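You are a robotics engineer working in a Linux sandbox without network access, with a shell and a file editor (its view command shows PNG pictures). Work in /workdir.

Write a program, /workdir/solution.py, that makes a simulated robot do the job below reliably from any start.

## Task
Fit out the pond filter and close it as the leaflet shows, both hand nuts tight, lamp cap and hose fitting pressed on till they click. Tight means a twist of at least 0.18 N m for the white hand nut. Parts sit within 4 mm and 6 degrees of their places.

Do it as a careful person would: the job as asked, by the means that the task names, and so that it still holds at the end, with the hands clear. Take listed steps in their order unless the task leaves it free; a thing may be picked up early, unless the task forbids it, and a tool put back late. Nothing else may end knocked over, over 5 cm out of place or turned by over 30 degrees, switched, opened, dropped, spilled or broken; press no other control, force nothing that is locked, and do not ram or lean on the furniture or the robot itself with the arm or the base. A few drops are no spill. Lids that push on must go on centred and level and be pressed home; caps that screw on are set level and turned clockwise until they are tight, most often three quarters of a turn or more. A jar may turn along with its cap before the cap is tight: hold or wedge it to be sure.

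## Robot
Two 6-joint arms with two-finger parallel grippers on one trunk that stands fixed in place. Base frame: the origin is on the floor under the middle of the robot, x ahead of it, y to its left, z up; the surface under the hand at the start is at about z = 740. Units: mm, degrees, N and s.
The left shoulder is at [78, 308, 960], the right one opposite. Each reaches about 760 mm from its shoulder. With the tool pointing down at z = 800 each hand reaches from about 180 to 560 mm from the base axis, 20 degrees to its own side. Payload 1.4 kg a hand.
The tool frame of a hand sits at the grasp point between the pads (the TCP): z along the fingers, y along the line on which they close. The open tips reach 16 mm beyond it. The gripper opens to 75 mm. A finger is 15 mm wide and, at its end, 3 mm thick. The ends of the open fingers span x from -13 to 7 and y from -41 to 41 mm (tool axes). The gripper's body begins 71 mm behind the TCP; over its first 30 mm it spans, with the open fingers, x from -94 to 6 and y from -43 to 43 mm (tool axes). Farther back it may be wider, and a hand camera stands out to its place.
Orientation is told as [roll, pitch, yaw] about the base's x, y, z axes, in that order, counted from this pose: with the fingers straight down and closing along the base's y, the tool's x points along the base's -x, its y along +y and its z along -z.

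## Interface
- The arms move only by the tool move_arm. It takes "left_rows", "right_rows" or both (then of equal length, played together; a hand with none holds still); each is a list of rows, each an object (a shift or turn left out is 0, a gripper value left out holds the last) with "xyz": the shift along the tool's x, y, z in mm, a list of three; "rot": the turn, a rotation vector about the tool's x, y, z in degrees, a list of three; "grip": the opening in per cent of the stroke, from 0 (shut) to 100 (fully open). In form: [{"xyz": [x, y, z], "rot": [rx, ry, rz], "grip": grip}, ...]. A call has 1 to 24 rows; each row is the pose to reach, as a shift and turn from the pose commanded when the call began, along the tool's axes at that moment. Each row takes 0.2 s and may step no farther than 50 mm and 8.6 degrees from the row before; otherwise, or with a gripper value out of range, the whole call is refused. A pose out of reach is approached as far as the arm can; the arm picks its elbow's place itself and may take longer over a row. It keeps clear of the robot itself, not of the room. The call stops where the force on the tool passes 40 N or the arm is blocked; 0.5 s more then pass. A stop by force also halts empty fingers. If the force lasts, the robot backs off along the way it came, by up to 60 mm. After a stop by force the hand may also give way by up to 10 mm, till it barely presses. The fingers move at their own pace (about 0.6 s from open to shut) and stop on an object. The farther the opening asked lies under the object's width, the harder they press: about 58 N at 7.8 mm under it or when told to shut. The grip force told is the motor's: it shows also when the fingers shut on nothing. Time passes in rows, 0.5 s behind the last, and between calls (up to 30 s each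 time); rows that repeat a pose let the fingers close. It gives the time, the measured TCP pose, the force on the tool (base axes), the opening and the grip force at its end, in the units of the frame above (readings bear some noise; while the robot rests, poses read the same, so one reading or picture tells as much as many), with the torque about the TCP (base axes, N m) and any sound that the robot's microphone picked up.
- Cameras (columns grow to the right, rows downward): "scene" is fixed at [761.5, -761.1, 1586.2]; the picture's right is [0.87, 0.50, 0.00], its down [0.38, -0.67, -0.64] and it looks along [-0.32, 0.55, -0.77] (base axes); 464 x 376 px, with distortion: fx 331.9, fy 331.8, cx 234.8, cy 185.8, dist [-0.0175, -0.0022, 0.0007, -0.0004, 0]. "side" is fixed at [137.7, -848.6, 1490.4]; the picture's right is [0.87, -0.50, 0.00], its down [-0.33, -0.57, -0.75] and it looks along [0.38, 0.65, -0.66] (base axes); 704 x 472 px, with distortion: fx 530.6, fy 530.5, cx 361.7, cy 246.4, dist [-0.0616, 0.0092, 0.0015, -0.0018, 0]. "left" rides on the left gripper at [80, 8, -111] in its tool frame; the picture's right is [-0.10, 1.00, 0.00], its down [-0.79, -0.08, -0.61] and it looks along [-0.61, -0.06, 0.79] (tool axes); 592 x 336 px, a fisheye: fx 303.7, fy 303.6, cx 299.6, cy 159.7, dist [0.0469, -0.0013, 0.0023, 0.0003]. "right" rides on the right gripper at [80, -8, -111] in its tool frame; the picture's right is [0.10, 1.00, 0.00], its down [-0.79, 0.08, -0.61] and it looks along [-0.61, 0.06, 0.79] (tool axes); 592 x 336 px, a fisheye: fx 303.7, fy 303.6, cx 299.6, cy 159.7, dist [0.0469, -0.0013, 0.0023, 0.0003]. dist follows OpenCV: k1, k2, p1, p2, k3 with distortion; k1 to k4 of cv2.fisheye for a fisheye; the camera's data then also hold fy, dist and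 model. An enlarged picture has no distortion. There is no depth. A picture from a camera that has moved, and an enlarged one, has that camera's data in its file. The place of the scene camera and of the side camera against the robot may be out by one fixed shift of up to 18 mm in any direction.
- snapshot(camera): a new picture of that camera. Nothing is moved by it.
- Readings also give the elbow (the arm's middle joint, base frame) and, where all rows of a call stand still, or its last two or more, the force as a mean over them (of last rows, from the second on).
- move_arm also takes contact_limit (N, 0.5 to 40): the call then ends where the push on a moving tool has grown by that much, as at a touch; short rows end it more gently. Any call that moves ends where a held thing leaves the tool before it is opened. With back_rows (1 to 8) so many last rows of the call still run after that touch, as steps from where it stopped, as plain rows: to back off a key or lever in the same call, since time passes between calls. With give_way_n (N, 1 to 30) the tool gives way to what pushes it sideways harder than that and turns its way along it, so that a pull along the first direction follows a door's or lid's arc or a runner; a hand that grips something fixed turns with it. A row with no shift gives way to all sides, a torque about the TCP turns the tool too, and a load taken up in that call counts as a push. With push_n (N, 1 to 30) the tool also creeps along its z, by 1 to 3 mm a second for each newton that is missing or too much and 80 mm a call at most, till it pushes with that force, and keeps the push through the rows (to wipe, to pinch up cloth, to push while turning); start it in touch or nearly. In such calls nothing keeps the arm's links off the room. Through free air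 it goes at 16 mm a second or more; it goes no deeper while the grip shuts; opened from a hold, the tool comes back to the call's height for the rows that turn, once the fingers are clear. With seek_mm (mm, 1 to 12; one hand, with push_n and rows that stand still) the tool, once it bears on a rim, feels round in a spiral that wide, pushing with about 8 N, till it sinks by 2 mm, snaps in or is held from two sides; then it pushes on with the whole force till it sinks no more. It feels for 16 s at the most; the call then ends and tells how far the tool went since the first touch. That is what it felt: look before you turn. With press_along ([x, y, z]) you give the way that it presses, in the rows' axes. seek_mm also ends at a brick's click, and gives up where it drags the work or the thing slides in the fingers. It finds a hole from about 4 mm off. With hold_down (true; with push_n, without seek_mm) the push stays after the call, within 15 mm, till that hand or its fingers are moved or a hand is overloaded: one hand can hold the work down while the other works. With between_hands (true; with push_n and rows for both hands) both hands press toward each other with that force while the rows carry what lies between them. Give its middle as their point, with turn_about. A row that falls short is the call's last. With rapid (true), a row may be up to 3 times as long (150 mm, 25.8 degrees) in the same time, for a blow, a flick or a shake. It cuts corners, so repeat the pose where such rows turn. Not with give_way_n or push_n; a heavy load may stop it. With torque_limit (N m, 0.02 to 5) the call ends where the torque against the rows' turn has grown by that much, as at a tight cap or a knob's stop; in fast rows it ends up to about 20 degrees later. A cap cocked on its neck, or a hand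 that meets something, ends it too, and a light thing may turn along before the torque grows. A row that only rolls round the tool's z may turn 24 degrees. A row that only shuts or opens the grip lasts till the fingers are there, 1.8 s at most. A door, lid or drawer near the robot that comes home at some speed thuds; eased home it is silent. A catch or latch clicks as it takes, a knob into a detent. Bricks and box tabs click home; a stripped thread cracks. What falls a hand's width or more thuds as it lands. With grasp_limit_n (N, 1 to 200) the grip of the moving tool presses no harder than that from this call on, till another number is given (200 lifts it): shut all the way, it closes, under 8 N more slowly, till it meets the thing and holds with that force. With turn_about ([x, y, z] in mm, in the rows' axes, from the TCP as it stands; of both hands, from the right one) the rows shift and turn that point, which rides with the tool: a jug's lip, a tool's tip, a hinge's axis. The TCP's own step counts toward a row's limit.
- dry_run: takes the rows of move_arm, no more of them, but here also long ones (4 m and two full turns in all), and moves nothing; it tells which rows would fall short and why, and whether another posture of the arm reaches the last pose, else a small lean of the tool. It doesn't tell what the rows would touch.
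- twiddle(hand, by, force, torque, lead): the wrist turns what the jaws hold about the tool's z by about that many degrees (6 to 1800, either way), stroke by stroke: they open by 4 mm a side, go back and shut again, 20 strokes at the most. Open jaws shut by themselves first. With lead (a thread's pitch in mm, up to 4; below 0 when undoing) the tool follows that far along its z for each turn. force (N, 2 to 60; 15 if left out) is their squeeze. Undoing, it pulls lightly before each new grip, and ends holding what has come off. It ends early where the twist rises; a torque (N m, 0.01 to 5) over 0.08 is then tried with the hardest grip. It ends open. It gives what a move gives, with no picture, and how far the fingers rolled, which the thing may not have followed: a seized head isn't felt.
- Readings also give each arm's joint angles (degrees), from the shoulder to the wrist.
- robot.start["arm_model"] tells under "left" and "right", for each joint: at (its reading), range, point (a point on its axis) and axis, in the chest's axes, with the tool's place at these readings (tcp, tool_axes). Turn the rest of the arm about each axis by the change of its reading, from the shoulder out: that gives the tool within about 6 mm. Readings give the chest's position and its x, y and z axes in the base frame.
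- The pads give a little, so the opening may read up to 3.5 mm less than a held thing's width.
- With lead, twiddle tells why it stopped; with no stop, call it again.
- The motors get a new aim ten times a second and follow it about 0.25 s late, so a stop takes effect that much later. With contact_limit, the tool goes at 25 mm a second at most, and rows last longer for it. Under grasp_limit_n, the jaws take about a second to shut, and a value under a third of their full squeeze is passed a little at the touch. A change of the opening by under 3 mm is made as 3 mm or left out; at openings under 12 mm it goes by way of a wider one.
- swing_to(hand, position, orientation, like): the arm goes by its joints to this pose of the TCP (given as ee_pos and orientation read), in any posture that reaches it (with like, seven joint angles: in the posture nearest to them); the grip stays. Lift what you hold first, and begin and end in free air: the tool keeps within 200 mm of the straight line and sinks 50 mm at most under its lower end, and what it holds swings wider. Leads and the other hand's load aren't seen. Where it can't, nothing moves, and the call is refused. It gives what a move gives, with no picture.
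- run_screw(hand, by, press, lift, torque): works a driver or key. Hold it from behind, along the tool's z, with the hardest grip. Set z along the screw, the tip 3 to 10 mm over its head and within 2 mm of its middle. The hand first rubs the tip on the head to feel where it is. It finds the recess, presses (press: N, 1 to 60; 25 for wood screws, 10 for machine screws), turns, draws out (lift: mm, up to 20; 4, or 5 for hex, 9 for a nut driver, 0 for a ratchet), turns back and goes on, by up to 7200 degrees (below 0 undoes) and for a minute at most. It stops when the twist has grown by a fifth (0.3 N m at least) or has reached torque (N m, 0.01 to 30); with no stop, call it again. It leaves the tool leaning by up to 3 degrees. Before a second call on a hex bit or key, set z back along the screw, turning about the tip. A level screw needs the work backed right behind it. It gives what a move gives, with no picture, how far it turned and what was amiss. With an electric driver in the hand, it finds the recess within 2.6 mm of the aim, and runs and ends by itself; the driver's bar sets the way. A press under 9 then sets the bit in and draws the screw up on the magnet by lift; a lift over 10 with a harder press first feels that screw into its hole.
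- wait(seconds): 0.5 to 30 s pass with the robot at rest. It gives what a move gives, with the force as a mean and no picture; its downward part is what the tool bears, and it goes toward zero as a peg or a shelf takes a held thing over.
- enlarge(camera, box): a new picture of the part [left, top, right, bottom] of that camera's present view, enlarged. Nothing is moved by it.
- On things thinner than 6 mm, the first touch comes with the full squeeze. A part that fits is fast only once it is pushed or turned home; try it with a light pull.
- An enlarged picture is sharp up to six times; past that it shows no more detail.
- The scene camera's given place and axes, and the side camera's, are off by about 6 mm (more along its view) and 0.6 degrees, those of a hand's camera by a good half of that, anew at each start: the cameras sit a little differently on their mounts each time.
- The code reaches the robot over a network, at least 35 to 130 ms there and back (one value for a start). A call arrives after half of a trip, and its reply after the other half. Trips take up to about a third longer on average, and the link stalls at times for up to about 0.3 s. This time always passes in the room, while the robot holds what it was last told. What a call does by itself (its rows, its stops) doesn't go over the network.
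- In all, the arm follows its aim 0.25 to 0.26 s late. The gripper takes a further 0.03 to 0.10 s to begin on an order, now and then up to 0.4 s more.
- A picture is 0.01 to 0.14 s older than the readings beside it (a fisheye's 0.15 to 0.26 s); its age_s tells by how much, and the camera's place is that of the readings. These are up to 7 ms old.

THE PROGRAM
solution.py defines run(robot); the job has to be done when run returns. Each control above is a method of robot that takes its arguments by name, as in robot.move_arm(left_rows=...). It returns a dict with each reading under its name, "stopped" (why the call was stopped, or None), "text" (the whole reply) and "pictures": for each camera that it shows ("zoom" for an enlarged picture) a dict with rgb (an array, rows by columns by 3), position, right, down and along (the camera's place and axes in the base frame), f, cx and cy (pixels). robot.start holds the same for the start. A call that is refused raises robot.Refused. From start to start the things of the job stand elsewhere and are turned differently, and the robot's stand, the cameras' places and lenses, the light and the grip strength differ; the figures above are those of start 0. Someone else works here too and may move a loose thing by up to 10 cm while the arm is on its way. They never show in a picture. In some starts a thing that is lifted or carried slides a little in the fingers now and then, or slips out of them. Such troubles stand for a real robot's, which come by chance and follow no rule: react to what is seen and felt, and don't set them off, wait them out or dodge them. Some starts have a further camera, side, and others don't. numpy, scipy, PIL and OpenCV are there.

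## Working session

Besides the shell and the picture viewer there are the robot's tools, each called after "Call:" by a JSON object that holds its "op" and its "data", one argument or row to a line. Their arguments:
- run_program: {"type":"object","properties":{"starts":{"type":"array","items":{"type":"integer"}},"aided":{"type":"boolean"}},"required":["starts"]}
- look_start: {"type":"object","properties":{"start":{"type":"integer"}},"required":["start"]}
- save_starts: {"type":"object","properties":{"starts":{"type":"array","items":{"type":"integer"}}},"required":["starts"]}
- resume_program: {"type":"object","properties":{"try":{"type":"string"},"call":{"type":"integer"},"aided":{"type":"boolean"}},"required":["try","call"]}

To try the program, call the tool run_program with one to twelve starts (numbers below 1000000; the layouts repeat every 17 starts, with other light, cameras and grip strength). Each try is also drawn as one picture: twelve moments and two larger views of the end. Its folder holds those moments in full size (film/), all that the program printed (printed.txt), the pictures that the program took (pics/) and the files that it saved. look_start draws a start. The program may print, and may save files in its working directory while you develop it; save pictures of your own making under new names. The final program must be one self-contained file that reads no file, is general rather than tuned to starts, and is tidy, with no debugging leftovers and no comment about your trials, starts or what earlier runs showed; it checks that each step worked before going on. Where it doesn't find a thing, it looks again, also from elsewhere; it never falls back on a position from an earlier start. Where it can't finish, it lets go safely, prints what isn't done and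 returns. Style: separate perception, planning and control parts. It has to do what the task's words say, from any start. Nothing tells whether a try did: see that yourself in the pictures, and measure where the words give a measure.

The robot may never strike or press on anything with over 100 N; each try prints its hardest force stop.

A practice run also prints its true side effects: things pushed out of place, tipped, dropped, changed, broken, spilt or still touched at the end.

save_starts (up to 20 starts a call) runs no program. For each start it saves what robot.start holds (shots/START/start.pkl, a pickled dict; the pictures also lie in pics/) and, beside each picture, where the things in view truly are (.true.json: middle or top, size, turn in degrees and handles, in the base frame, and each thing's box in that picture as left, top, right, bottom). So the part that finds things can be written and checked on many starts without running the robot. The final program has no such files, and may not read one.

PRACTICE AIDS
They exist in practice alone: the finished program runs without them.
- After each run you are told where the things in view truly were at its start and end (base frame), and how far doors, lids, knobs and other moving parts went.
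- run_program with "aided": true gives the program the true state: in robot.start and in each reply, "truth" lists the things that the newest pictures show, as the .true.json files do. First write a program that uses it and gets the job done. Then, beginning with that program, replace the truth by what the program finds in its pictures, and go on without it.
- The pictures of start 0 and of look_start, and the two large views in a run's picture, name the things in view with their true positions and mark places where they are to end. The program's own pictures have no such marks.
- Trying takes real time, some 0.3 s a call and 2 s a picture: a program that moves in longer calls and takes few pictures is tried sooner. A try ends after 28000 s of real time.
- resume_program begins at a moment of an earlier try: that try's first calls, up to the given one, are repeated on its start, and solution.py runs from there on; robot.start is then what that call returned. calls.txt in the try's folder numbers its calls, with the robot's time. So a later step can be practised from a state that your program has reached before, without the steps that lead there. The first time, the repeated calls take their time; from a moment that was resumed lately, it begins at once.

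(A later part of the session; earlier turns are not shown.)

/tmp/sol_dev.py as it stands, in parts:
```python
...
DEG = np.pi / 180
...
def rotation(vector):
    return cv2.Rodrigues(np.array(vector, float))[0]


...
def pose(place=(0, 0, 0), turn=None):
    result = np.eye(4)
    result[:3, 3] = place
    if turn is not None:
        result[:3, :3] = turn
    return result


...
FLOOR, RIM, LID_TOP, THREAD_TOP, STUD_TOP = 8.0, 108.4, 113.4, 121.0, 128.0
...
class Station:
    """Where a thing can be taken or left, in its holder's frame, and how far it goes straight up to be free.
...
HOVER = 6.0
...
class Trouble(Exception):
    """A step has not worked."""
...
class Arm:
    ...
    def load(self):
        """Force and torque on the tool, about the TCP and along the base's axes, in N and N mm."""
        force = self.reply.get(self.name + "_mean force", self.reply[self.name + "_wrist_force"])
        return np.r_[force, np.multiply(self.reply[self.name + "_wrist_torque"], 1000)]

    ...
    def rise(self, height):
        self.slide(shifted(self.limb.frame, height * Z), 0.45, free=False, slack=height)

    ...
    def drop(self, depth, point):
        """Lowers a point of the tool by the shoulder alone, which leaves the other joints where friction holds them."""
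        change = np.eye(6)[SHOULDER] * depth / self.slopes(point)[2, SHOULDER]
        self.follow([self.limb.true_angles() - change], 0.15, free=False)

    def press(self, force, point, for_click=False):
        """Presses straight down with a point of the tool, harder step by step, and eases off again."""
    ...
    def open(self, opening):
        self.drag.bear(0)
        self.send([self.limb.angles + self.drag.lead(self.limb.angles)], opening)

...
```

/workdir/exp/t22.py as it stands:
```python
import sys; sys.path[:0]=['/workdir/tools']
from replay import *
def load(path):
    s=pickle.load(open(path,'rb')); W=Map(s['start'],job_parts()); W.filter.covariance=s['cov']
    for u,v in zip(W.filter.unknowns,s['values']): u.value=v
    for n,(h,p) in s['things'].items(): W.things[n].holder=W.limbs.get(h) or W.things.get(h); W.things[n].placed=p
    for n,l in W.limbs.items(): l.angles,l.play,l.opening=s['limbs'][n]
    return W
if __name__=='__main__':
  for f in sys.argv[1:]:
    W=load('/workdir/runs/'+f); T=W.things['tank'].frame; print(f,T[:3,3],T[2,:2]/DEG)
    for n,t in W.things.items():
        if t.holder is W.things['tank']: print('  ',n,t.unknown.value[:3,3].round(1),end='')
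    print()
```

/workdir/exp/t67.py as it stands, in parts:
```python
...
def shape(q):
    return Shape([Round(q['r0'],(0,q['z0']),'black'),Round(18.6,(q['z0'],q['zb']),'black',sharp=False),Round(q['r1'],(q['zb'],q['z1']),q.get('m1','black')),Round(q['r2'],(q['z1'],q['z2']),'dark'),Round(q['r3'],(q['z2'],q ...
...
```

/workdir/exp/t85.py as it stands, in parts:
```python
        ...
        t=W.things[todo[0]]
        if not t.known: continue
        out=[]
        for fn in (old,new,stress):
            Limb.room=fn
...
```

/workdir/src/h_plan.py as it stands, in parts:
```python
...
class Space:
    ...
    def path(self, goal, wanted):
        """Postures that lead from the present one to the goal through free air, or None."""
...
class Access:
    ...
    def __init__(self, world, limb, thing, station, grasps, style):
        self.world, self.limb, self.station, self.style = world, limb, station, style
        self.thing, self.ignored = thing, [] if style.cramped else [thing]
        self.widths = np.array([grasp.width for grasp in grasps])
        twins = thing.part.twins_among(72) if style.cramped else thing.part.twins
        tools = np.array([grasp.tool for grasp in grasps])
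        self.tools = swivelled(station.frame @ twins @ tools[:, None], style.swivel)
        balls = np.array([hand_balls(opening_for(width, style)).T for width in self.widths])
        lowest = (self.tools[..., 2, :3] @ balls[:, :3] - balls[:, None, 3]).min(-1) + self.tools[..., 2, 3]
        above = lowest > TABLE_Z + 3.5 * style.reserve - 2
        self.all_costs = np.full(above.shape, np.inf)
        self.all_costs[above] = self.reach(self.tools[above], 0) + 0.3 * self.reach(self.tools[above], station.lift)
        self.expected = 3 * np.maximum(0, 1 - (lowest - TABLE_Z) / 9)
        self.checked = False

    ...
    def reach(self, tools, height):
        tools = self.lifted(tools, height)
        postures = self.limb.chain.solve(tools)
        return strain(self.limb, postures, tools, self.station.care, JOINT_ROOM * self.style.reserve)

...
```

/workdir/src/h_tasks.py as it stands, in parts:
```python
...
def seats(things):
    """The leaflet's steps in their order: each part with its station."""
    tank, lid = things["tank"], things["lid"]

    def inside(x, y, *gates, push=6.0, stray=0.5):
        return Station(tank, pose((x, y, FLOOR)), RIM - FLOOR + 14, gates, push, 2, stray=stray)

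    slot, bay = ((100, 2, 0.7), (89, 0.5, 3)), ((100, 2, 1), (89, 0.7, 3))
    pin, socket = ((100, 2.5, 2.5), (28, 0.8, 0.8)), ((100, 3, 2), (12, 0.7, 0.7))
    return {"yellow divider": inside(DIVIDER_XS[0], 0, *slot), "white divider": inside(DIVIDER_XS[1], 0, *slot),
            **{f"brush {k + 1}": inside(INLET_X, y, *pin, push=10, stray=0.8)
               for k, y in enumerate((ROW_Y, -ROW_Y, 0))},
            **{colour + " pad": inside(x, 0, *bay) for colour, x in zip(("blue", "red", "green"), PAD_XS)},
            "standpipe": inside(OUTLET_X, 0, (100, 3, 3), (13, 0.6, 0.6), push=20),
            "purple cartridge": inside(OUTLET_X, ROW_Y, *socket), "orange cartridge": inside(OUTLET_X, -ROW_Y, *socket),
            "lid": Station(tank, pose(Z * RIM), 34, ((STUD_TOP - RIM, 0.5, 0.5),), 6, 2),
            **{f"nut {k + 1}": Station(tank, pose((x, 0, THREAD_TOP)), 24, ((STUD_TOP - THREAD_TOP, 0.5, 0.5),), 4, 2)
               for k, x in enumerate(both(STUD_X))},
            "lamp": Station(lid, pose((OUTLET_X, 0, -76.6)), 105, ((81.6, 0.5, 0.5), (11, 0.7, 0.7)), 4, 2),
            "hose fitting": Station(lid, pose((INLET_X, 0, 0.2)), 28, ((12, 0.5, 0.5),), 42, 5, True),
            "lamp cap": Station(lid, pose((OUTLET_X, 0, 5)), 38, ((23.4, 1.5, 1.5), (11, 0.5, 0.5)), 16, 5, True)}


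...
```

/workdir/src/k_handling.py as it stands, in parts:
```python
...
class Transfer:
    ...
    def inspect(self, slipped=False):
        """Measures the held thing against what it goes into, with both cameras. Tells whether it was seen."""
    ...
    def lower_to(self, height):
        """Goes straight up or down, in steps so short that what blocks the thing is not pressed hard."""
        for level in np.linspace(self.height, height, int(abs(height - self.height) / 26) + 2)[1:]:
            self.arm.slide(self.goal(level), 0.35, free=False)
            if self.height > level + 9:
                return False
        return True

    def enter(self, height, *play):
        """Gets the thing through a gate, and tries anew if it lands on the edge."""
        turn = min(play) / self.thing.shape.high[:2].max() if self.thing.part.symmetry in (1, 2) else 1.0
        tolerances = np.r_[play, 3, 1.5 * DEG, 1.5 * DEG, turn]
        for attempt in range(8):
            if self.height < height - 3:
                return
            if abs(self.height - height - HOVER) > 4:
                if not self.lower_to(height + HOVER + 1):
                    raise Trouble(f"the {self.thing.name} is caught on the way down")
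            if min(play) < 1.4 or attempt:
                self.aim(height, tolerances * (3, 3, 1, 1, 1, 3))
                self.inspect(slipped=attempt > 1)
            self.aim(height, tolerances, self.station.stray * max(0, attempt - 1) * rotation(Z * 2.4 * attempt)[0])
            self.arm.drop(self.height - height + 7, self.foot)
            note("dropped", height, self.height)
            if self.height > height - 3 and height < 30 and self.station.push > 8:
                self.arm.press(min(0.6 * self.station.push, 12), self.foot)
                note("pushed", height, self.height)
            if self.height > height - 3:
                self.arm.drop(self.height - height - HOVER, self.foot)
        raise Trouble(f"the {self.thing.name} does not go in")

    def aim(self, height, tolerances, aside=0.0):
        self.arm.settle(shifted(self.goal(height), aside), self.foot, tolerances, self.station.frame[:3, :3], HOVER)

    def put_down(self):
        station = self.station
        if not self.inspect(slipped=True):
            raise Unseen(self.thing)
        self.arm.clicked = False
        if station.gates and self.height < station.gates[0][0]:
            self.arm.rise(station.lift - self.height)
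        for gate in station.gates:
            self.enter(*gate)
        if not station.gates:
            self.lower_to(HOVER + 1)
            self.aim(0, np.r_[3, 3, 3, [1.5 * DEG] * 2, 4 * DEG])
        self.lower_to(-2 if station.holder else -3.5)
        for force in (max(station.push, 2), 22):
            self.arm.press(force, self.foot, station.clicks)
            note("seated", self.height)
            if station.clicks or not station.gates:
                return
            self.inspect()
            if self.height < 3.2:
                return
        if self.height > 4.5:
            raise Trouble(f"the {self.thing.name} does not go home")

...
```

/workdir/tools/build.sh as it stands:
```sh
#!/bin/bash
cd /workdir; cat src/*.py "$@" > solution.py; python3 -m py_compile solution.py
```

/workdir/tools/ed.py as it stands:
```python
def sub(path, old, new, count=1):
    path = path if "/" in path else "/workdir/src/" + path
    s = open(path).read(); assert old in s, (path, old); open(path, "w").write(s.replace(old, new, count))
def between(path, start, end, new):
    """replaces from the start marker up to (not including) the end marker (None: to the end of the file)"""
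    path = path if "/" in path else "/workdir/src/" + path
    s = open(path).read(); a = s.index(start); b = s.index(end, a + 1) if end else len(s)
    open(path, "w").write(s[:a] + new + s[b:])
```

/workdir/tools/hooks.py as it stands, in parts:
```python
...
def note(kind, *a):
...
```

View /workdir/runs/043_start107/film.png

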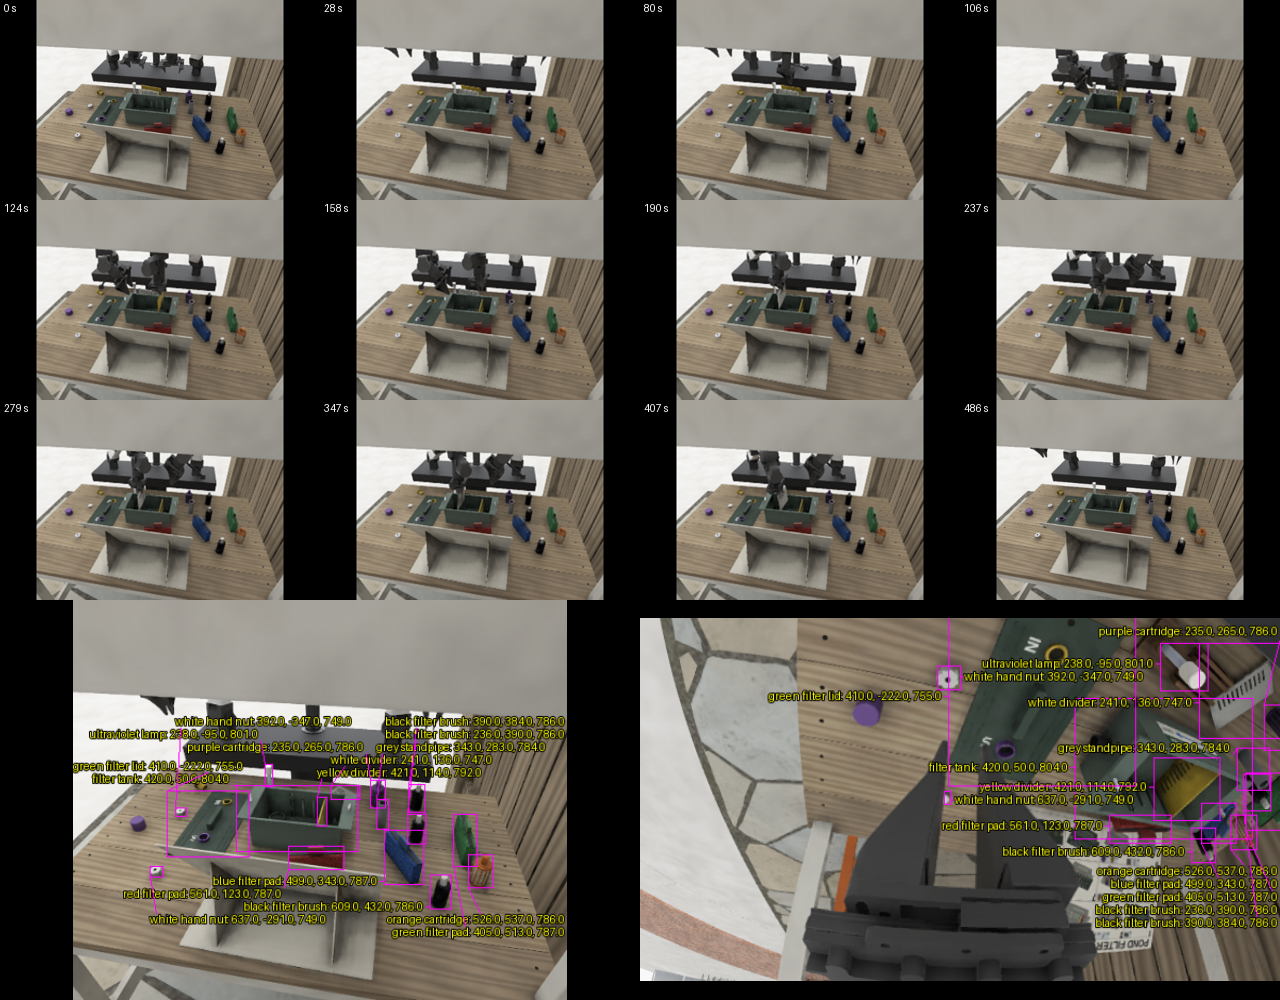

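```bash
cd /workdir; cat > exp/t87.py <<'E'
import pickle, numpy as np, re, glob, collections
np.set_printoptions(precision=2,suppress=True,linewidth=220)
rows=pickle.load(open('/tmp/rows.pkl','rb'))
Q=np.array([r[3] for r in rows]); D=np.array([r[4] for r in rows])
# small moves only
prev={}; small=[]
for r in rows:
    k=(r[0],r[2]); small.append(k in prev and abs(r[3]-prev[k]).max()<4); prev[k]=r[3]
small=np.array(small)
for lo in range(-72,20,4):
    m=small&(Q[:,2]>=lo)&(Q[:,2]<lo+4)
    if m.sum()>10: d=D[m,2]; print(lo,m.sum(),'elbow miss med %.2f mad %.2f p95 %.2f'%(np.median(d),np.median(abs(d-np.median(d)))*1.48,np.percentile(abs(d-np.median(d)),95)))
# settle tries and blocked drops against elbow
q={(r[0],r[1]):r[3] for r in rows}
S=collections.defaultdict(list); B=collections.defaultdict(list)
for run in sorted({r[0] for r in rows}):
    if run=='041_start107': continue
    n=0
    for l in open(f'/workdir/runs/{run}/log.txt'):
        w=l.split()
        if len(w)<3 or not w[0].isdigit(): continue
        if w[2]=='settle': n+=1
        elif w[2]=='dropped' and (run,int(w[0])) in q:
            b=int(q[run,int(w[0])][2]//8*8); S[b].append(n); B[b].append(float(w[4])>float(w[3])-3); n=0
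        elif w[2] in('shut','left','seated','turned'): n=0
for b in sorted(S): print(b,len(S[b]),'settles/drop %.1f'%np.mean(S[b]),'blocked %.2f'%np.mean(B[b]))
E
python3 exp/t87.py
```

```text
-68 29 elbow miss med 0.93 mad 1.07 p95 2.03
-64 28 elbow miss med 1.11 mad 1.59 p95 3.01
-60 96 elbow miss med 0.33 mad 1.01 p95 2.49
-56 231 elbow miss med -0.03 mad 0.68 p95 2.05
-52 364 elbow miss med -0.21 mad 0.52 p95 1.51
-48 508 elbow miss med -0.40 mad 0.63 p95 1.66
-44 533 elbow miss med -0.33 mad 0.50 p95 1.82
-40 677 elbow miss med -0.30 mad 0.45 p95 1.46
-36 855 elbow miss med -0.19 mad 0.40 p95 1.29
-32 803 elbow miss med -0.23 mad 0.63 p95 1.40
-28 852 elbow miss med -0.13 mad 0.33 p95 2.09
-24 784 elbow miss med -0.14 mad 0.35 p95 2.14
-20 859 elbow miss med -0.15 mad 0.31 p95 1.98
-16 705 elbow miss med -0.17 mad 0.33 p95 2.13
-12 453 elbow miss med -0.13 mad 0.33 p95 2.07
-8 488 elbow miss med -0.25 mad 0.29 p95 1.34
-4 472 elbow miss med -0.17 mad 0.28 p95 1.87
0 223 elbow miss med -0.10 mad 0.35 p95 1.61
4 313 elbow miss med -0.24 mad 0.27 p95 1.18
8 377 elbow miss med -0.00 mad 0.19 p95 1.83
12 231 elbow miss med -0.20 mad 0.38 p95 1.99
16 129 elbow miss med -0.21 mad 0.27 p95 1.07
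-80 1 settles/drop 8.0 blocked 1.00
-72 2 settles/drop 9.5 blocked 1.00
-64 9 settles/drop 10.0 blocked 0.33
-56 41 settles/drop 4.4 blocked 0.15
-48 101 settles/drop 4.5 blocked 0.14
-40 151 settles/drop 4.6 blocked 0.11
-32 99 settles/drop 4.0 blocked 0.07
-24 113 settles/drop 4.8 blocked 0.22
-16 59 settles/drop 4.7 blocked 0.05
-8 41 settles/drop 4.1 blocked 0.10
0 25 settles/drop 4.0 blocked 0.12
8 61 settles/drop 3.7 blocked 0.75
16 5 settles/drop 4.0 blocked 0.20
24 3 settles/drop 4.0 blocked 0.00
```

```bash
cd /workdir; python3 - <<'E'
import sys; sys.path.insert(0,'tools')
from ed import *
sub('h_plan.py','''        self.all_costs[above] = self.reach(self.tools[above], 0) + 0.3 * self.reach(self.tools[above], station.lift)
''','''        low, high = (self.reach(self.tools[above], height) for height in (0, station.lift))
        self.all_costs[above] = (np.maximum(low, high) if station.gates else low) + 0.3 * high
''')
between('k_handling.py','    def enter(self, height, *play):','    def aim(self','''    def enter(self, attempt, height, *play):
        """Tries to get the thing through a gate. It may land on the edge."""
        turn = min(play) / self.thing.shape.high[:2].max() if self.thing.part.symmetry in (1, 2) else 1.0
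        tolerances = np.r_[play, 3, 1.5 * DEG, 1.5 * DEG, turn]
        if attempt:
            self.arm.drop(self.height - height - HOVER, self.foot)
        if abs(self.height - height - HOVER) > 4 and not self.lower_to(height + HOVER + 1):
            raise Trouble(f"the {self.thing.name} is caught on the way down")
        if min(play) < 1.4 or attempt:
            self.aim(height, tolerances * (3, 3, 1, 1, 1, 3))
            self.inspect(slipped=attempt > 1)
        self.aim(height, tolerances, self.station.stray * max(0, attempt - 1) * rotation(Z * 2.4 * attempt)[0])
        self.arm.drop(self.height - height + 7, self.foot)
        note("dropped", height, self.height)
        if self.height > height - 3 and height < 30 and self.station.push > 8:
            self.arm.press(min(0.6 * self.station.push, 12), self.foot)
            note("pushed", height, self.height)

    def pass_gates(self):
        """Works the thing down, always at the highest gate that it is not through."""
        gates, attempts = self.station.gates, collections.Counter()
        if self.height < gates[0][0]:
            self.arm.rise(self.station.lift - self.height)
        while self.height > gates[-1][0] - 3:
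            gate = next(gate for gate in gates if self.height > gate[0] - 3)
            if attempts[gate] == 8:
                raise Trouble(f"the {self.thing.name} does not go in")
            self.enter(attempts[gate], *gate)
            attempts[gate] += 1

''')
sub('k_handling.py','''        if station.gates and self.height < station.gates[0][0]:
            self.arm.rise(station.lift - self.height)
        for gate in station.gates:
            self.enter(*gate)
        if not station.gates:
''','''        if station.gates:
            self.pass_gates()
        else:
''')
E
sed -n '/def enter/,/def let_go/p' src/k_handling.py
python3 - <<'E'
import glob,collections
# how often would a blocked second gate have counted as the first one?
G={'89':100,'28':100,'12':100,'13':100}
n=0
for f in sorted(glob.glob('/workdir/runs/03[89]_start*/log.txt')+glob.glob('/workdir/runs/04[12]_start*/log.txt')):
    name=''
    for l in open(f):
        w=l.split()
        if 'BEGIN' in l: name=' '.join(w[4:-2])
        if len(w)>4 and w[2] in('dropped',):
            g,h=float(w[3]),float(w[4])
            first={'lamp':81.6,'lamp cap':23.4}.get(name,100)
            if g<first and name not in('lid','nut 1','nut 2','hose fitting') and h>first-5: print(f[14:-8],name,l.strip())
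E
```

```text
    def enter(self, attempt, height, *play):
        """Tries to get the thing through a gate. It may land on the edge."""
        turn = min(play) / self.thing.shape.high[:2].max() if self.thing.part.symmetry in (1, 2) else 1.0
        tolerances = np.r_[play, 3, 1.5 * DEG, 1.5 * DEG, turn]
        if attempt:
            self.arm.drop(self.height - height - HOVER, self.foot)
        if abs(self.height - height - HOVER) > 4 and not self.lower_to(height + HOVER + 1):
            raise Trouble(f"the {self.thing.name} is caught on the way down")
        if min(play) < 1.4 or attempt:
            self.aim(height, tolerances * (3, 3, 1, 1, 1, 3))
            self.inspect(slipped=attempt > 1)
        self.aim(height, tolerances, self.station.stray * max(0, attempt - 1) * rotation(Z * 2.4 * attempt)[0])
        self.arm.drop(self.height - height + 7, self.foot)
        note("dropped", height, self.height)
        if self.height > height - 3 and height < 30 and self.station.push > 8:
            self.arm.press(min(0.6 * self.station.push, 12), self.foot)
            note("pushed", height, self.height)

    def pass_gates(self):
        """Works the thing down, always at the highest gate that it is not through."""
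        gates, attempts = self.station.gates, collections.Counter()
        if self.height < gates[0][0]:
            self.arm.rise(self.station.lift - self.height)
        while self.height > gates[-1][0] - 3:
            gate = next(gate for gate in gates if self.height > gate[0] - 3)
            if attempts[gate] == 8:
                raise Trouble(f"the {self.thing.name} does not go in")
            self.enter(attempts[gate], *gate)
            attempts[gate] += 1

    def aim(self, height, tolerances, aside=0.0):
        self.arm.settle(shifted(self.goal(height), aside), self.foot, tolerances, self.station.frame[:3, :3], HOVER)

    def put_down(self):
        station = self.station
        if not self.inspect(slipped=True):
            raise Unseen(self.thing)
        self.arm.clicked = False
        if station.gates:
            self.pass_gates()
        else:
            self.lower_to(HOVER + 1)
            self.aim(0, np.r_[3, 3, 3, [1.5 * DEG] * 2, 4 * DEG])
        self.lower_to(-2 if station.holder else -3.5)
        for force in (max(station.push, 2), 22):
            self.arm.press(force, self.foot, station.clicks)
            note("seated", self.height)
            if station.clicks or not station.gates:
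                return
            self.inspect()
            if self.height < 3.2:
                return
        if self.height > 4.5:
            raise Trouble(f"the {self.thing.name} does not go home")

    def let_go(self):
```

```bash
cd /workdir; sed -e 's/for fn in (old,new,stress):/for fn in (new,):/' -e '/if fn is new and max/d' exp/t85.py > exp/t88.py
export OMP_NUM_THREADS=1 OPENBLAS_NUM_THREADS=1
(timeout 560 python3 exp/t88.py 038_start39 038_start59 038_start61 039_start43 039_start45 039_start47 038_start32 038_start55 039_start40 > /tmp/q1.txt 2>&1 &
timeout 560 python3 exp/t88.py 039_start52 039_start53 039_start65 038_start41 038_start51 038_start63 039_start54 038_start33 > /tmp/q2.txt 2>&1; wait); cat /tmp/q1.txt /tmp/q2.txt > /tmp/q.txt; wc -l /tmp/q.txt; python3 - <<'E'
import re
n=0
for l,m in zip(open('/tmp/p.txt'),open('/tmp/q.txt')):
    a=l.rstrip().split(' ;; ')[0]; head,a=a.split(' [',1); a='['+a; b='['+m.rstrip().split(' [',1)[1]
    f=lambda s: re.sub(r' \d+\.\d r',' r',s).replace('8)','7)')
    if f(a)!=f(b): print(head,a,'->',b); n+=1
print(n)
E
```

```text
289 /tmp/q.txt
038_start39 white divider [('r', 7)] 5.6 r1.0 -> [('l', 15)] 6.1 r1.0
038_start39 brush 1 [('l', 0)] 6.3 r1.0 -> [('l', 8)] 7.0 r1.0
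038_start39 green pad [('l', 7)] 6.8 r1.0 -> [('l', 15)] 7.3 r1.0
038_start39 standpipe [('l', 15)] 6.3 r1.0 -> [('l', 23)] 7.0 r1.0
038_start39 lid [('r', 0), ('l', 8)] 11.0 r1.0 -> [('r', 15), ('l', 8)] 11.6 r1.0
038_start39 lamp [('r', 7)] 8.1 r1.0 | l 90 t0 | r 90 t0 -> [('r', 30)] 12.1 r1.0 | l 90 t0 | r 90 t0
038_start39 lamp cap [('r', 0)] 6.0 r1.0 -> [('r', 7)] 6.3 r1.0
038_start59 purple cartridge [('l', 7)] 5.4 r1.0 -> [('l', 15)] 5.9 r1.0
038_start59 orange cartridge [('l', 22)] 7.5 r1.0 -> [('l', 30)] 8.5 r1.0
038_start59 lid [('r', 37)] 13.8 r1.0 -> [('r', 45)] 14.6 r1.0
038_start59 lamp cap [('r', 0), ('l', 8)] 12.1 r1.0 -> [('r', 0), ('l', 0)] 12.9 r1.0
038_start61 yellow divider [('r', 7)] 5.4 r1.0 -> [('r', 14)] 6.0 r1.0
038_start61 white divider [('r', 0)] 5.1 r1.0 -> [('r', 7)] 5.3 r1.0
038_start61 brush 2 [('l', 7)] 6.2 r1.0 -> [('l', 15)] 6.7 r1.0
038_start61 purple cartridge [('l', 0), ('r', 0)] 11.5 r1.0 -> [('l', 0), ('r', 15)] 11.8 r1.0
038_start61 orange cartridge [('l', 0), ('r', 0)] 10.4 r1.0 -> [('l', 0), ('r', 7)] 10.5 r1.0
038_start61 lamp [('r', 0)] 7.5 r1.0 | l 90 t0 | r 90 t0 -> [('r', 7)] 8.7 r1.0 | l 90 t0 | r 90 t0
039_start43 purple cartridge [('l', 30)] 9.8 r1.0 -> [('l', 37)] 10.7 r1.0
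039_start43 nut 1 [('r', 0), ('l', 0)] 12.9 r1.0 -> [('r', 0), ('l', 7)] 13.3 r1.0
039_start43 nut 2 [('r', 0)] 6.5 r1.0 -> [('r', 7)] 6.9 r1.0
039_start45 yellow divider [('l', 0)] 5.2 r1.0 -> [('l', 7)] 5.3 r1.0
039_start45 brush 1 [('l', 0)] 6.3 r1.0 -> [('l', 7)] 6.9 r1.0
039_start45 lid [('r', 8), ('l', 0)] 11.2 r1.0 -> [('r', 15), ('l', 0)] 11.4 r1.0
039_start45 lamp cap [('r', 0)] 6.0 r1.0 -> [('r', 7)] 6.2 r1.0
039_start47 lamp [('r', 30)] 11.8 r1.0 | l 90 t8 | r 90 t0 -> [('r', 30)] 12.7 r1.0 | l 90 t8 | r 90 t8
039_start47 hose fitting [('r', 90), ('l', 7)] 25.4 r1.0 -> [('r', 90), ('l', 15)] 25.9 r1.0
039_start47 lamp cap [('r', 0)] 6.2 r1.0 -> [('r', 8)] 7.0 r1.0
038_start32 brush 1 [('l', 15)] 8.2 r1.0 -> [('l', 23)] 8.2 r1.0
038_start32 green pad [('l', 30)] 11.7 r1.0 -> [('l', 0), ('r', 15)] 12.3 r1.0
038_start32 purple cartridge [('l', 0), ('r', 7)] 11.7 r1.0 -> [('l', 0), ('r', 15)] 11.8 r1.0
038_start55 yellow divider [('l', 7)] 5.6 r1.0 -> [('l', 15)] 6.0 r1.0
038_start55 orange cartridge [('l', 23)] 8.5 r1.0 -> [('l', 22)] 9.1 r1.0
038_start55 nut 2 [('r', 0)] 6.3 r1.0 -> [('r', 7)] 6.4 r1.0
039_start40 standpipe [('l', 38), ('r', 8)] 16.9 r1.0 -> [('l', 38), ('r', 15)] 17.3 r1.0
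039_start40 lamp cap [('r', 0)] 6.2 r1.0 -> [('r', 7)] 6.3 r1.0
039_start52 brush 2 [('l', 7)] 6.2 r1.0 -> [('l', 15)] 6.7 r1.0
039_start52 green pad [('l', 0), ('r', 38), ('r', 15)] 21.9 r1.0 -> [('l', 0), ('r', 38), ('r', 22)] 22.8 r1.0
039_start52 lid [('r', 0)] 7.0 r1.0 -> [('r', 8)] 7.0 r1.0
039_start52 nut 2 [('r', 0)] 6.1 r1.0 -> [('r', 7)] 6.4 r1.0
039_start52 lamp cap [('r', 0)] 6.3 r1.0 -> [('r', 8)] 7.1 r1.0
039_start53 yellow divider [('r', 22)] 8.6 r1.0 -> [('r', 30)] 9.1 r1.0
039_start53 nut 1 [('r', 0)] 6.5 r1.0 -> [('r', 15)] 7.5 r1.0
039_start53 nut 2 [('r', 0), ('l', 15)] 14.7 r1.0 -> [('r', 0), ('l', 22)] 15.1 r1.0
039_start53 lamp [('l', 37)] 14.6 r1.0 | r 90 t8 | l 60 t23 -> [('l', 37)] 15.5 r1.0 | r 80 t8 | l 60 t23
039_start53 hose fitting [('l', 3), ('r', 67), ('r', 7)] 27.0 r1.0 -> [('l', 3), ('r', 67), ('r', 15)] 28.3 r1.0
039_start65 yellow divider [('l', 0)] 5.2 r1.0 -> [('l', 7)] 5.5 r1.0
039_start65 green pad [('l', 7)] 7.2 r1.0 -> [('l', 15)] 8.2 r1.0
039_start65 lid [('r', 0), ('l', 0)] 10.6 r1.0 -> [('r', 0), ('l', 8)] 10.7 r1.0
039_start65 lamp [('r', 1)] 7.8 r1.0 | l 90 t0 | r 90 t0 -> [('r', 7)] 8.8 r1.0 | l 90 t0 | r 90 t0
038_start41 white divider [('r', 7)] 5.6 r1.0 -> [('r', 15)] 6.0 r1.0
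038_start41 green pad [('l', 7)] 6.7 r1.0 -> [('l', 15)] 7.2 r1.0
038_start41 standpipe [('l', 15)] 6.3 r1.0 -> [('l', 23)] 7.0 r1.0
038_start41 lid [('r', 15), ('l', 0)] 11.6 r1.0 -> [('r', 15), ('l', 8)] 11.6 r1.0
038_start41 lamp cap [('r', 0)] 6.1 r1.0 -> [('r', 7)] 6.3 r1.0
038_start51 white divider [('r', 15)] 6.4 r1.0 -> [('r', 22)] 7.4 r1.0
038_start51 standpipe [('l', 8), ('r', 7)] 10.7 r1.0 -> [('l', 8), ('r', 15)] 11.0 r1.0
038_start51 lamp cap [('r', 38), ('r', 0)] 16.3 r1.0 -> [('r', 38), ('r', 7)] 16.7 r1.0
038_start63 red pad [('l', 7)] 5.6 r1.0 -> [('l', 15)] 6.0 r1.0
038_start63 nut 2 [('r', 0)] 6.4 r1.0 -> [('r', 7)] 6.6 r1.0
038_start63 lamp cap [('r', 38), ('r', 8)] 17.1 r1.0 -> [('r', 37)] 17.6 r1.0
039_start54 white divider [('r', 15)] 6.1 r1.0 -> [('l', 15)] 6.1 r1.0
039_start54 brush 2 [('l', 0)] 5.9 r1.0 -> [('l', 8)] 5.9 r1.0
039_start54 blue pad [('l', 38), ('l', 7)] 18.0 r1.0 -> [('l', 38), ('l', 15)] 18.6 r1.0
039_start54 red pad [('l', 7)] 5.5 r1.0 -> [('l', 15)] 5.9 r1.0
038_start33 white divider [('r', 7)] 5.5 r1.0 -> [('r', 15)] 6.0 r1.0
038_start33 brush 1 [('r', 30)] 10.0 r1.0 -> [('l', 30)] 10.2 r1.0
038_start33 standpipe [('l', 38), ('r', 7)] 15.7 r1.0 -> [('l', 45)] 15.8 r1.0
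67
```

```bash
cd /workdir; python3 - <<'E'
import glob,collections,re,ast
X=collections.defaultdict(list)
for f in sorted(glob.glob('/workdir/runs/03[3-9]_start*/log.txt')+glob.glob('/workdir/runs/04[12]_start*/log.txt')):
    name='';cur=None
    for l in open(f):
        w=l.split()
        if 'BEGIN' in l: name=re.sub(r'\d|yellow|white|blue|red|green|purple|orange','',' '.join(w[4:-2])).strip(); cur=None
        if len(w)>3 and w[2]=='route':
            try: r=ast.literal_eval(l[l.index('['):l.rindex(']')+1])
            except Exception: continue
            cur=[f[14:-8],r[0][2],0,0] if len(r)==1 else None
            if cur: X[name].append(cur)
        elif cur and len(w)>3 and w[2]=='dropped': cur[2]+=1
        elif cur and len(w)>3 and w[2]=='trouble': cur[3]=' '.join(w[3:])[:40]
        elif len(w)>3 and w[2]=='left': cur=None
for n,L in X.items():
    print(n,collections.Counter(int(round(c[1]/7.5)*7.5) for c in L).most_common())
    print('   ',[c for c in L if c[1]>=(28 if n in('lamp cap','hose fitting') else 35)])
E
```

```text
divider [(22, 10), (7, 9), (15, 7), (0, 2)]
    []
brush [(7, 15), (15, 7), (30, 6), (22, 6), (0, 4), (45, 4), (37, 4)]
    [['039_start53', 45, 0, 0], ['039_start53', 45, 2, 0], ['039_start53', 37, 0, 0], ['039_start53', 37, 2, 0], ['041_start104', 45, 0, 0], ['041_start104', 45, 2, 0], ['041_start104', 37, 0, 0], ['041_start104', 37, 2, 0]]
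pad [(30, 13), (37, 6), (15, 6), (22, 6), (7, 6), (45, 2), (52, 2)]
    [['039_start40', 38, 0, 0], ['039_start40', 38, 2, 0], ['039_start47', 45, 0, 0], ['039_start47', 45, 2, 0], ['039_start47', 37, 0, 0], ['039_start47', 37, 2, 0], ['039_start53', 52, 0, 0], ['039_start53', 52, 3, 0], ['041_start104', 37, 0, 0], ['041_start104', 37, 2, 0]]
standpipe [(22, 5), (15, 3), (30, 2), (7, 1)]
    []
cartridge [(37, 8), (30, 7), (15, 6), (22, 5), (7, 3), (45, 2), (52, 1), (0, 1)]
    [['039_start40', 45, 0, 0], ['039_start47', 37, 0, 0], ['039_start49', 52, 0, 0], ['039_start49', 38, 0, 0], ['039_start52', 45, 0, 0], ['039_start52', 37, 0, 0], ['039_start52', 37, 2, 0], ['039_start53', 37, 0, 0], ['039_start53', 37, 3, 0], ['041_start104', 37, 0, 0], ['041_start104', 37, 3, 0]]
lid [(7, 5), (37, 5), (52, 2), (15, 2), (0, 2)]
    [['039_start43', 53, 0, 0], ['039_start45', 38, 0, 0], ['039_start49', 52, 0, 0], ['039_start53', 37, 0, 0], ['039_start53', 37, 1, 0], ['041_start104', 37, 0, 0], ['041_start104', 37, 1, 0]]
nut [(0, 14), (37, 8), (30, 4), (15, 2), (52, 1), (22, 1)]
    [['039_start43', 52, 0, 0], ['039_start45', 37, 0, 0], ['039_start47', 37, 0, 0], ['039_start47', 37, 0, "the fingers don't get to the nut 2"], ['039_start47', 37, 0, 0], ['039_start47', 37, 1, 0], ['039_start54', 37, 0, 0], ['041_start106', 37, 0, 0], ['041_start106', 37, 4, 0]]
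lamp [(30, 8), (7, 3), (37, 2), (0, 1)]
    [['039_start53', 37, 0, 0], ['039_start53', 37, 3, 0]]
hose fitting [(7, 6), (0, 4), (67, 2), (60, 1), (52, 1)]
    [['039_start43', 67, 0, 0], ['039_start43', 67, 0, 0], ['039_start45', 60, 0, 0], ['039_start49', 52, 0, 0]]
lamp cap [(0, 7), (7, 1), (22, 1), (52, 1), (45, 1), (15, 1)]
    [['039_start49', 54, 0, 0], ['039_start53', 45, 0, 0]]
 [(22, 2)]
    []
```

```bash
cd /workdir; python3 - <<'E'
import sys; sys.path.insert(0,'tools')
from ed import *
sub('h_tasks.py','''    def inside(x, y, *gates, push=6.0, stray=0.5):
        return Station(tank, pose((x, y, FLOOR)), RIM - FLOOR + 14, gates, push, 2, stray=stray)
''','''    def inside(x, y, *gates, push=6.0, care=2, stray=0.5):
        return Station(tank, pose((x, y, FLOOR)), RIM - FLOOR + 14, gates, push, care, stray=stray)
''')
sub('h_tasks.py','(13, 0.6, 0.6), push=20),','(13, 0.6, 0.6), push=20, care=3),')
sub('h_tasks.py','((12, 0.5, 0.5),), 42, 5, True)','((12, 0.5, 0.5),), 42, 7, True)')
sub('h_tasks.py','(11, 0.5, 0.5)), 16, 5, True)','(11, 0.5, 0.5)), 16, 7, True)')
E
sed -e "s/        if not t.known: continue/        if not t.known or t.name not in ('standpipe','lamp cap','hose fitting'): continue/" exp/t88.py > exp/t89.py
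export OMP_NUM_THREADS=1 OPENBLAS_NUM_THREADS=1
(timeout 560 python3 exp/t89.py 038_start39 038_start59 038_start61 039_start43 039_start45 039_start47 038_start32 038_start55 039_start40 > /tmp/q1.txt 2>&1 &
timeout 560 python3 exp/t89.py 039_start52 039_start53 039_start65 038_start41 038_start51 038_start63 039_start54 038_start33 > /tmp/q2.txt 2>&1; wait); cat /tmp/q1.txt /tmp/q2.txt | sort -k2,3 -s
echo '{"until": {"107":"brush 2"}, "state": {"107": "/workdir/runs/041_start107/state_74.pkl"}}' > dev.json; tools/build.sh tools/hooks.py
```

```text
038_start39 hose fitting [('r', 67), ('l', 0)] 17.9 r1.0
038_start59 hose fitting [('l', 82), ('r', 22)] 24.9 r1.0
038_start61 hose fitting [('l', 52), ('r', 7)] 21.6 r1.0
039_start43 hose fitting [('r', 67), ('l', 7)] 20.7 r1.0
039_start45 hose fitting [('r', 3), ('r', 67), ('l', 0)] 25.7 r1.0
039_start47 hose fitting [('r', 90), ('l', 8)] 26.3 r1.0
038_start32 hose fitting [('r', 3), ('r', 67), ('l', 7)] 26.8 r1.0
038_start55 hose fitting [('r', 60), ('l', 7)] 21.8 r1.0
039_start40 hose fitting [('l', 7)] 8.8 r1.0
039_start52 hose fitting [('l', 82), ('l', 7)] 20.7 r1.0
039_start53 hose fitting [('l', 3), ('r', 67), ('r', 15)] 28.8 r1.0
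039_start65 hose fitting [('l', 59), ('l', 1)] 21.9 r1.0
038_start41 hose fitting [('r', 52), ('l', 0)] 20.7 r1.0
038_start51 hose fitting [('r', 67), ('l', 30)] 27.1 r1.0
038_start63 hose fitting [('l', 52), ('l', 0)] 20.8 r1.0
039_start54 hose fitting [('l', 0)] 5.3 r1.0
038_start33 hose fitting [('r', 67), ('l', 15)] 20.1 r1.0
038_start39 lamp cap [('r', 7)] 6.4 r1.0
038_start59 lamp cap [('r', 0), ('l', 0)] 12.9 r1.0
038_start61 lamp cap [('r', 0)] 5.9 r1.0
039_start43 lamp cap [('r', 8)] 7.9 r1.0
039_start45 lamp cap [('r', 7)] 6.4 r1.0
039_start47 lamp cap [('r', 8)] 7.1 r1.0
038_start32 lamp cap [('r', 22)] 12.3 r1.0
038_start55 lamp cap [('r', 22)] 11.6 r1.0
039_start40 lamp cap [('r', 7)] 6.4 r1.0
039_start52 lamp cap [('r', 0)] 7.2 r1.0
039_start53 lamp cap [('r', 30), ('l', 15)] 19.0 r1.0
039_start65 lamp cap [('r', 1)] 6.0 r1.0
038_start41 lamp cap [('r', 0)] 6.4 r1.0
038_start51 lamp cap [('r', 38), ('r', 7)] 16.8 r1.0
038_start63 lamp cap [('r', 38), ('r', 8)] 17.8 r1.0
039_start54 lamp cap [('r', 0)] 6.2 r1.0
038_start33 lamp cap [('r', 0)] 6.1 r1.0
038_start39 standpipe [('l', 15)] 7.4 r1.0
038_start59 standpipe [('l', 15)] 6.9 r1.0
038_start61 standpipe [('l', 23), ('r', 7)] 11.7 r1.0
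039_start43 standpipe [('l', 22)] 8.6 r1.0
039_start45 standpipe [('l', 15)] 6.8 r1.0
038_start55 standpipe [('l', 30)] 11.1 r1.0
039_start40 standpipe [('l', 38), ('r', 15)] 17.5 r1.0
039_start53 standpipe [('l', 22)] 8.8 r1.0
039_start65 standpipe [('l', 22)] 7.6 r1.0
038_start41 standpipe [('l', 15)] 7.6 r1.0
038_start51 standpipe [('l', 8), ('r', 15)] 11.3 r1.0
038_start63 standpipe [('l', 22)] 7.7 r1.0
039_start54 standpipe [('l', 23)] 9.4 r1.0
038_start33 standpipe [('l', 38), ('r', 7)] 16.0 r1.0
039_start47 standpipe [('r', 22)] 8.0 r1.0
038_start32 standpipe [('r', 15)] 6.2 r1.0
039_start52 standpipe [('r', 15)] 6.6 r1.0
```

Call:
{"op": "resume_program", "data": {
  "try": "041_start107",
  "call": 74
}}

```text
start 107: the program ran to its end; ended at 364 s after 120 calls; force stops 0; side effects: none; picture: runs/044_start107/film.png
truly, at the start (base frame, mm): filter tank middle [420.0, 50.0, 804.0], turned -90.0 degrees; yellow divider middle [233.0, 17.0, 792.0], turned -9.0 degrees; white divider middle [277.0, 10.0, 792.0], turned -9.0 degrees; grey standpipe middle [343.0, 283.0, 784.0], turned -109.0 degrees; orange cartridge middle [526.0, 537.0, 786.0], turned -107.0 degrees; purple cartridge middle [235.0, 265.0, 786.0], turned -137.0 degrees; blue filter pad middle [499.0, 343.0, 787.0], turned -59.0 degrees; red filter pad middle [561.0, 123.0, 787.0], turned -168.0 degrees; green filter pad middle [405.0, 513.0, 787.0], turned -88.0 degrees; black filter brush middle [609.0, 432.0, 786.0], turned -51.0 degrees; black filter brush middle [236.0, 390.0, 786.0], turned 140.0 degrees; black filter brush middle [390.0, 384.0, 786.0], turned -164.0 degrees; green filter lid middle [410.0, -222.0, 755.0], turned 0.0 degrees; ultraviolet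 lamp middle [237.0, -95.0, 801.0], turned -99.0 degrees; white hand nut middle [392.0, -347.0, 749.0], turned -115.0 degrees; white hand nut middle [637.0, -291.0, 749.0], turned -148.0 degrees
truly, at the end (base frame, mm): filter tank middle [420.0, 50.0, 804.0], turned -90.0 degrees; yellow divider middle [421.0, 113.0, 792.0], turned 90.0 degrees; white divider middle [420.0, 9.0, 792.0], turned 90.0 degrees; grey standpipe middle [343.0, 283.0, 784.0], turned -109.0 degrees; orange cartridge middle [526.0, 537.0, 786.0], turned -107.0 degrees; purple cartridge middle [235.0, 265.0, 786.0], turned -137.0 degrees; blue filter pad middle [499.0, 343.0, 787.0], turned -59.0 degrees; red filter pad middle [561.0, 123.0, 787.0], turned -168.0 degrees; green filter pad middle [405.0, 513.0, 787.0], turned -88.0 degrees; black filter brush middle [609.0, 432.0, 786.0], turned -51.0 degrees; black filter brush middle [236.0, 390.0, 786.0], turned 140.0 degrees; black filter brush middle [465.0, 144.0, 794.0], turned 89.0 degrees; green filter lid middle [410.0, -222.0, 755.0], turned 0.0 degrees; ultraviolet lamp middle [237.0, -95.0, 801.0], turned -99.0 degrees; white hand nut middle [392.0, -347.0, 749.0], turned -115.0 degrees; white hand nut middle [637.0, -291.0, 749.0], turned -148.0 degrees
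done 3 calls 194 cpu 21
```

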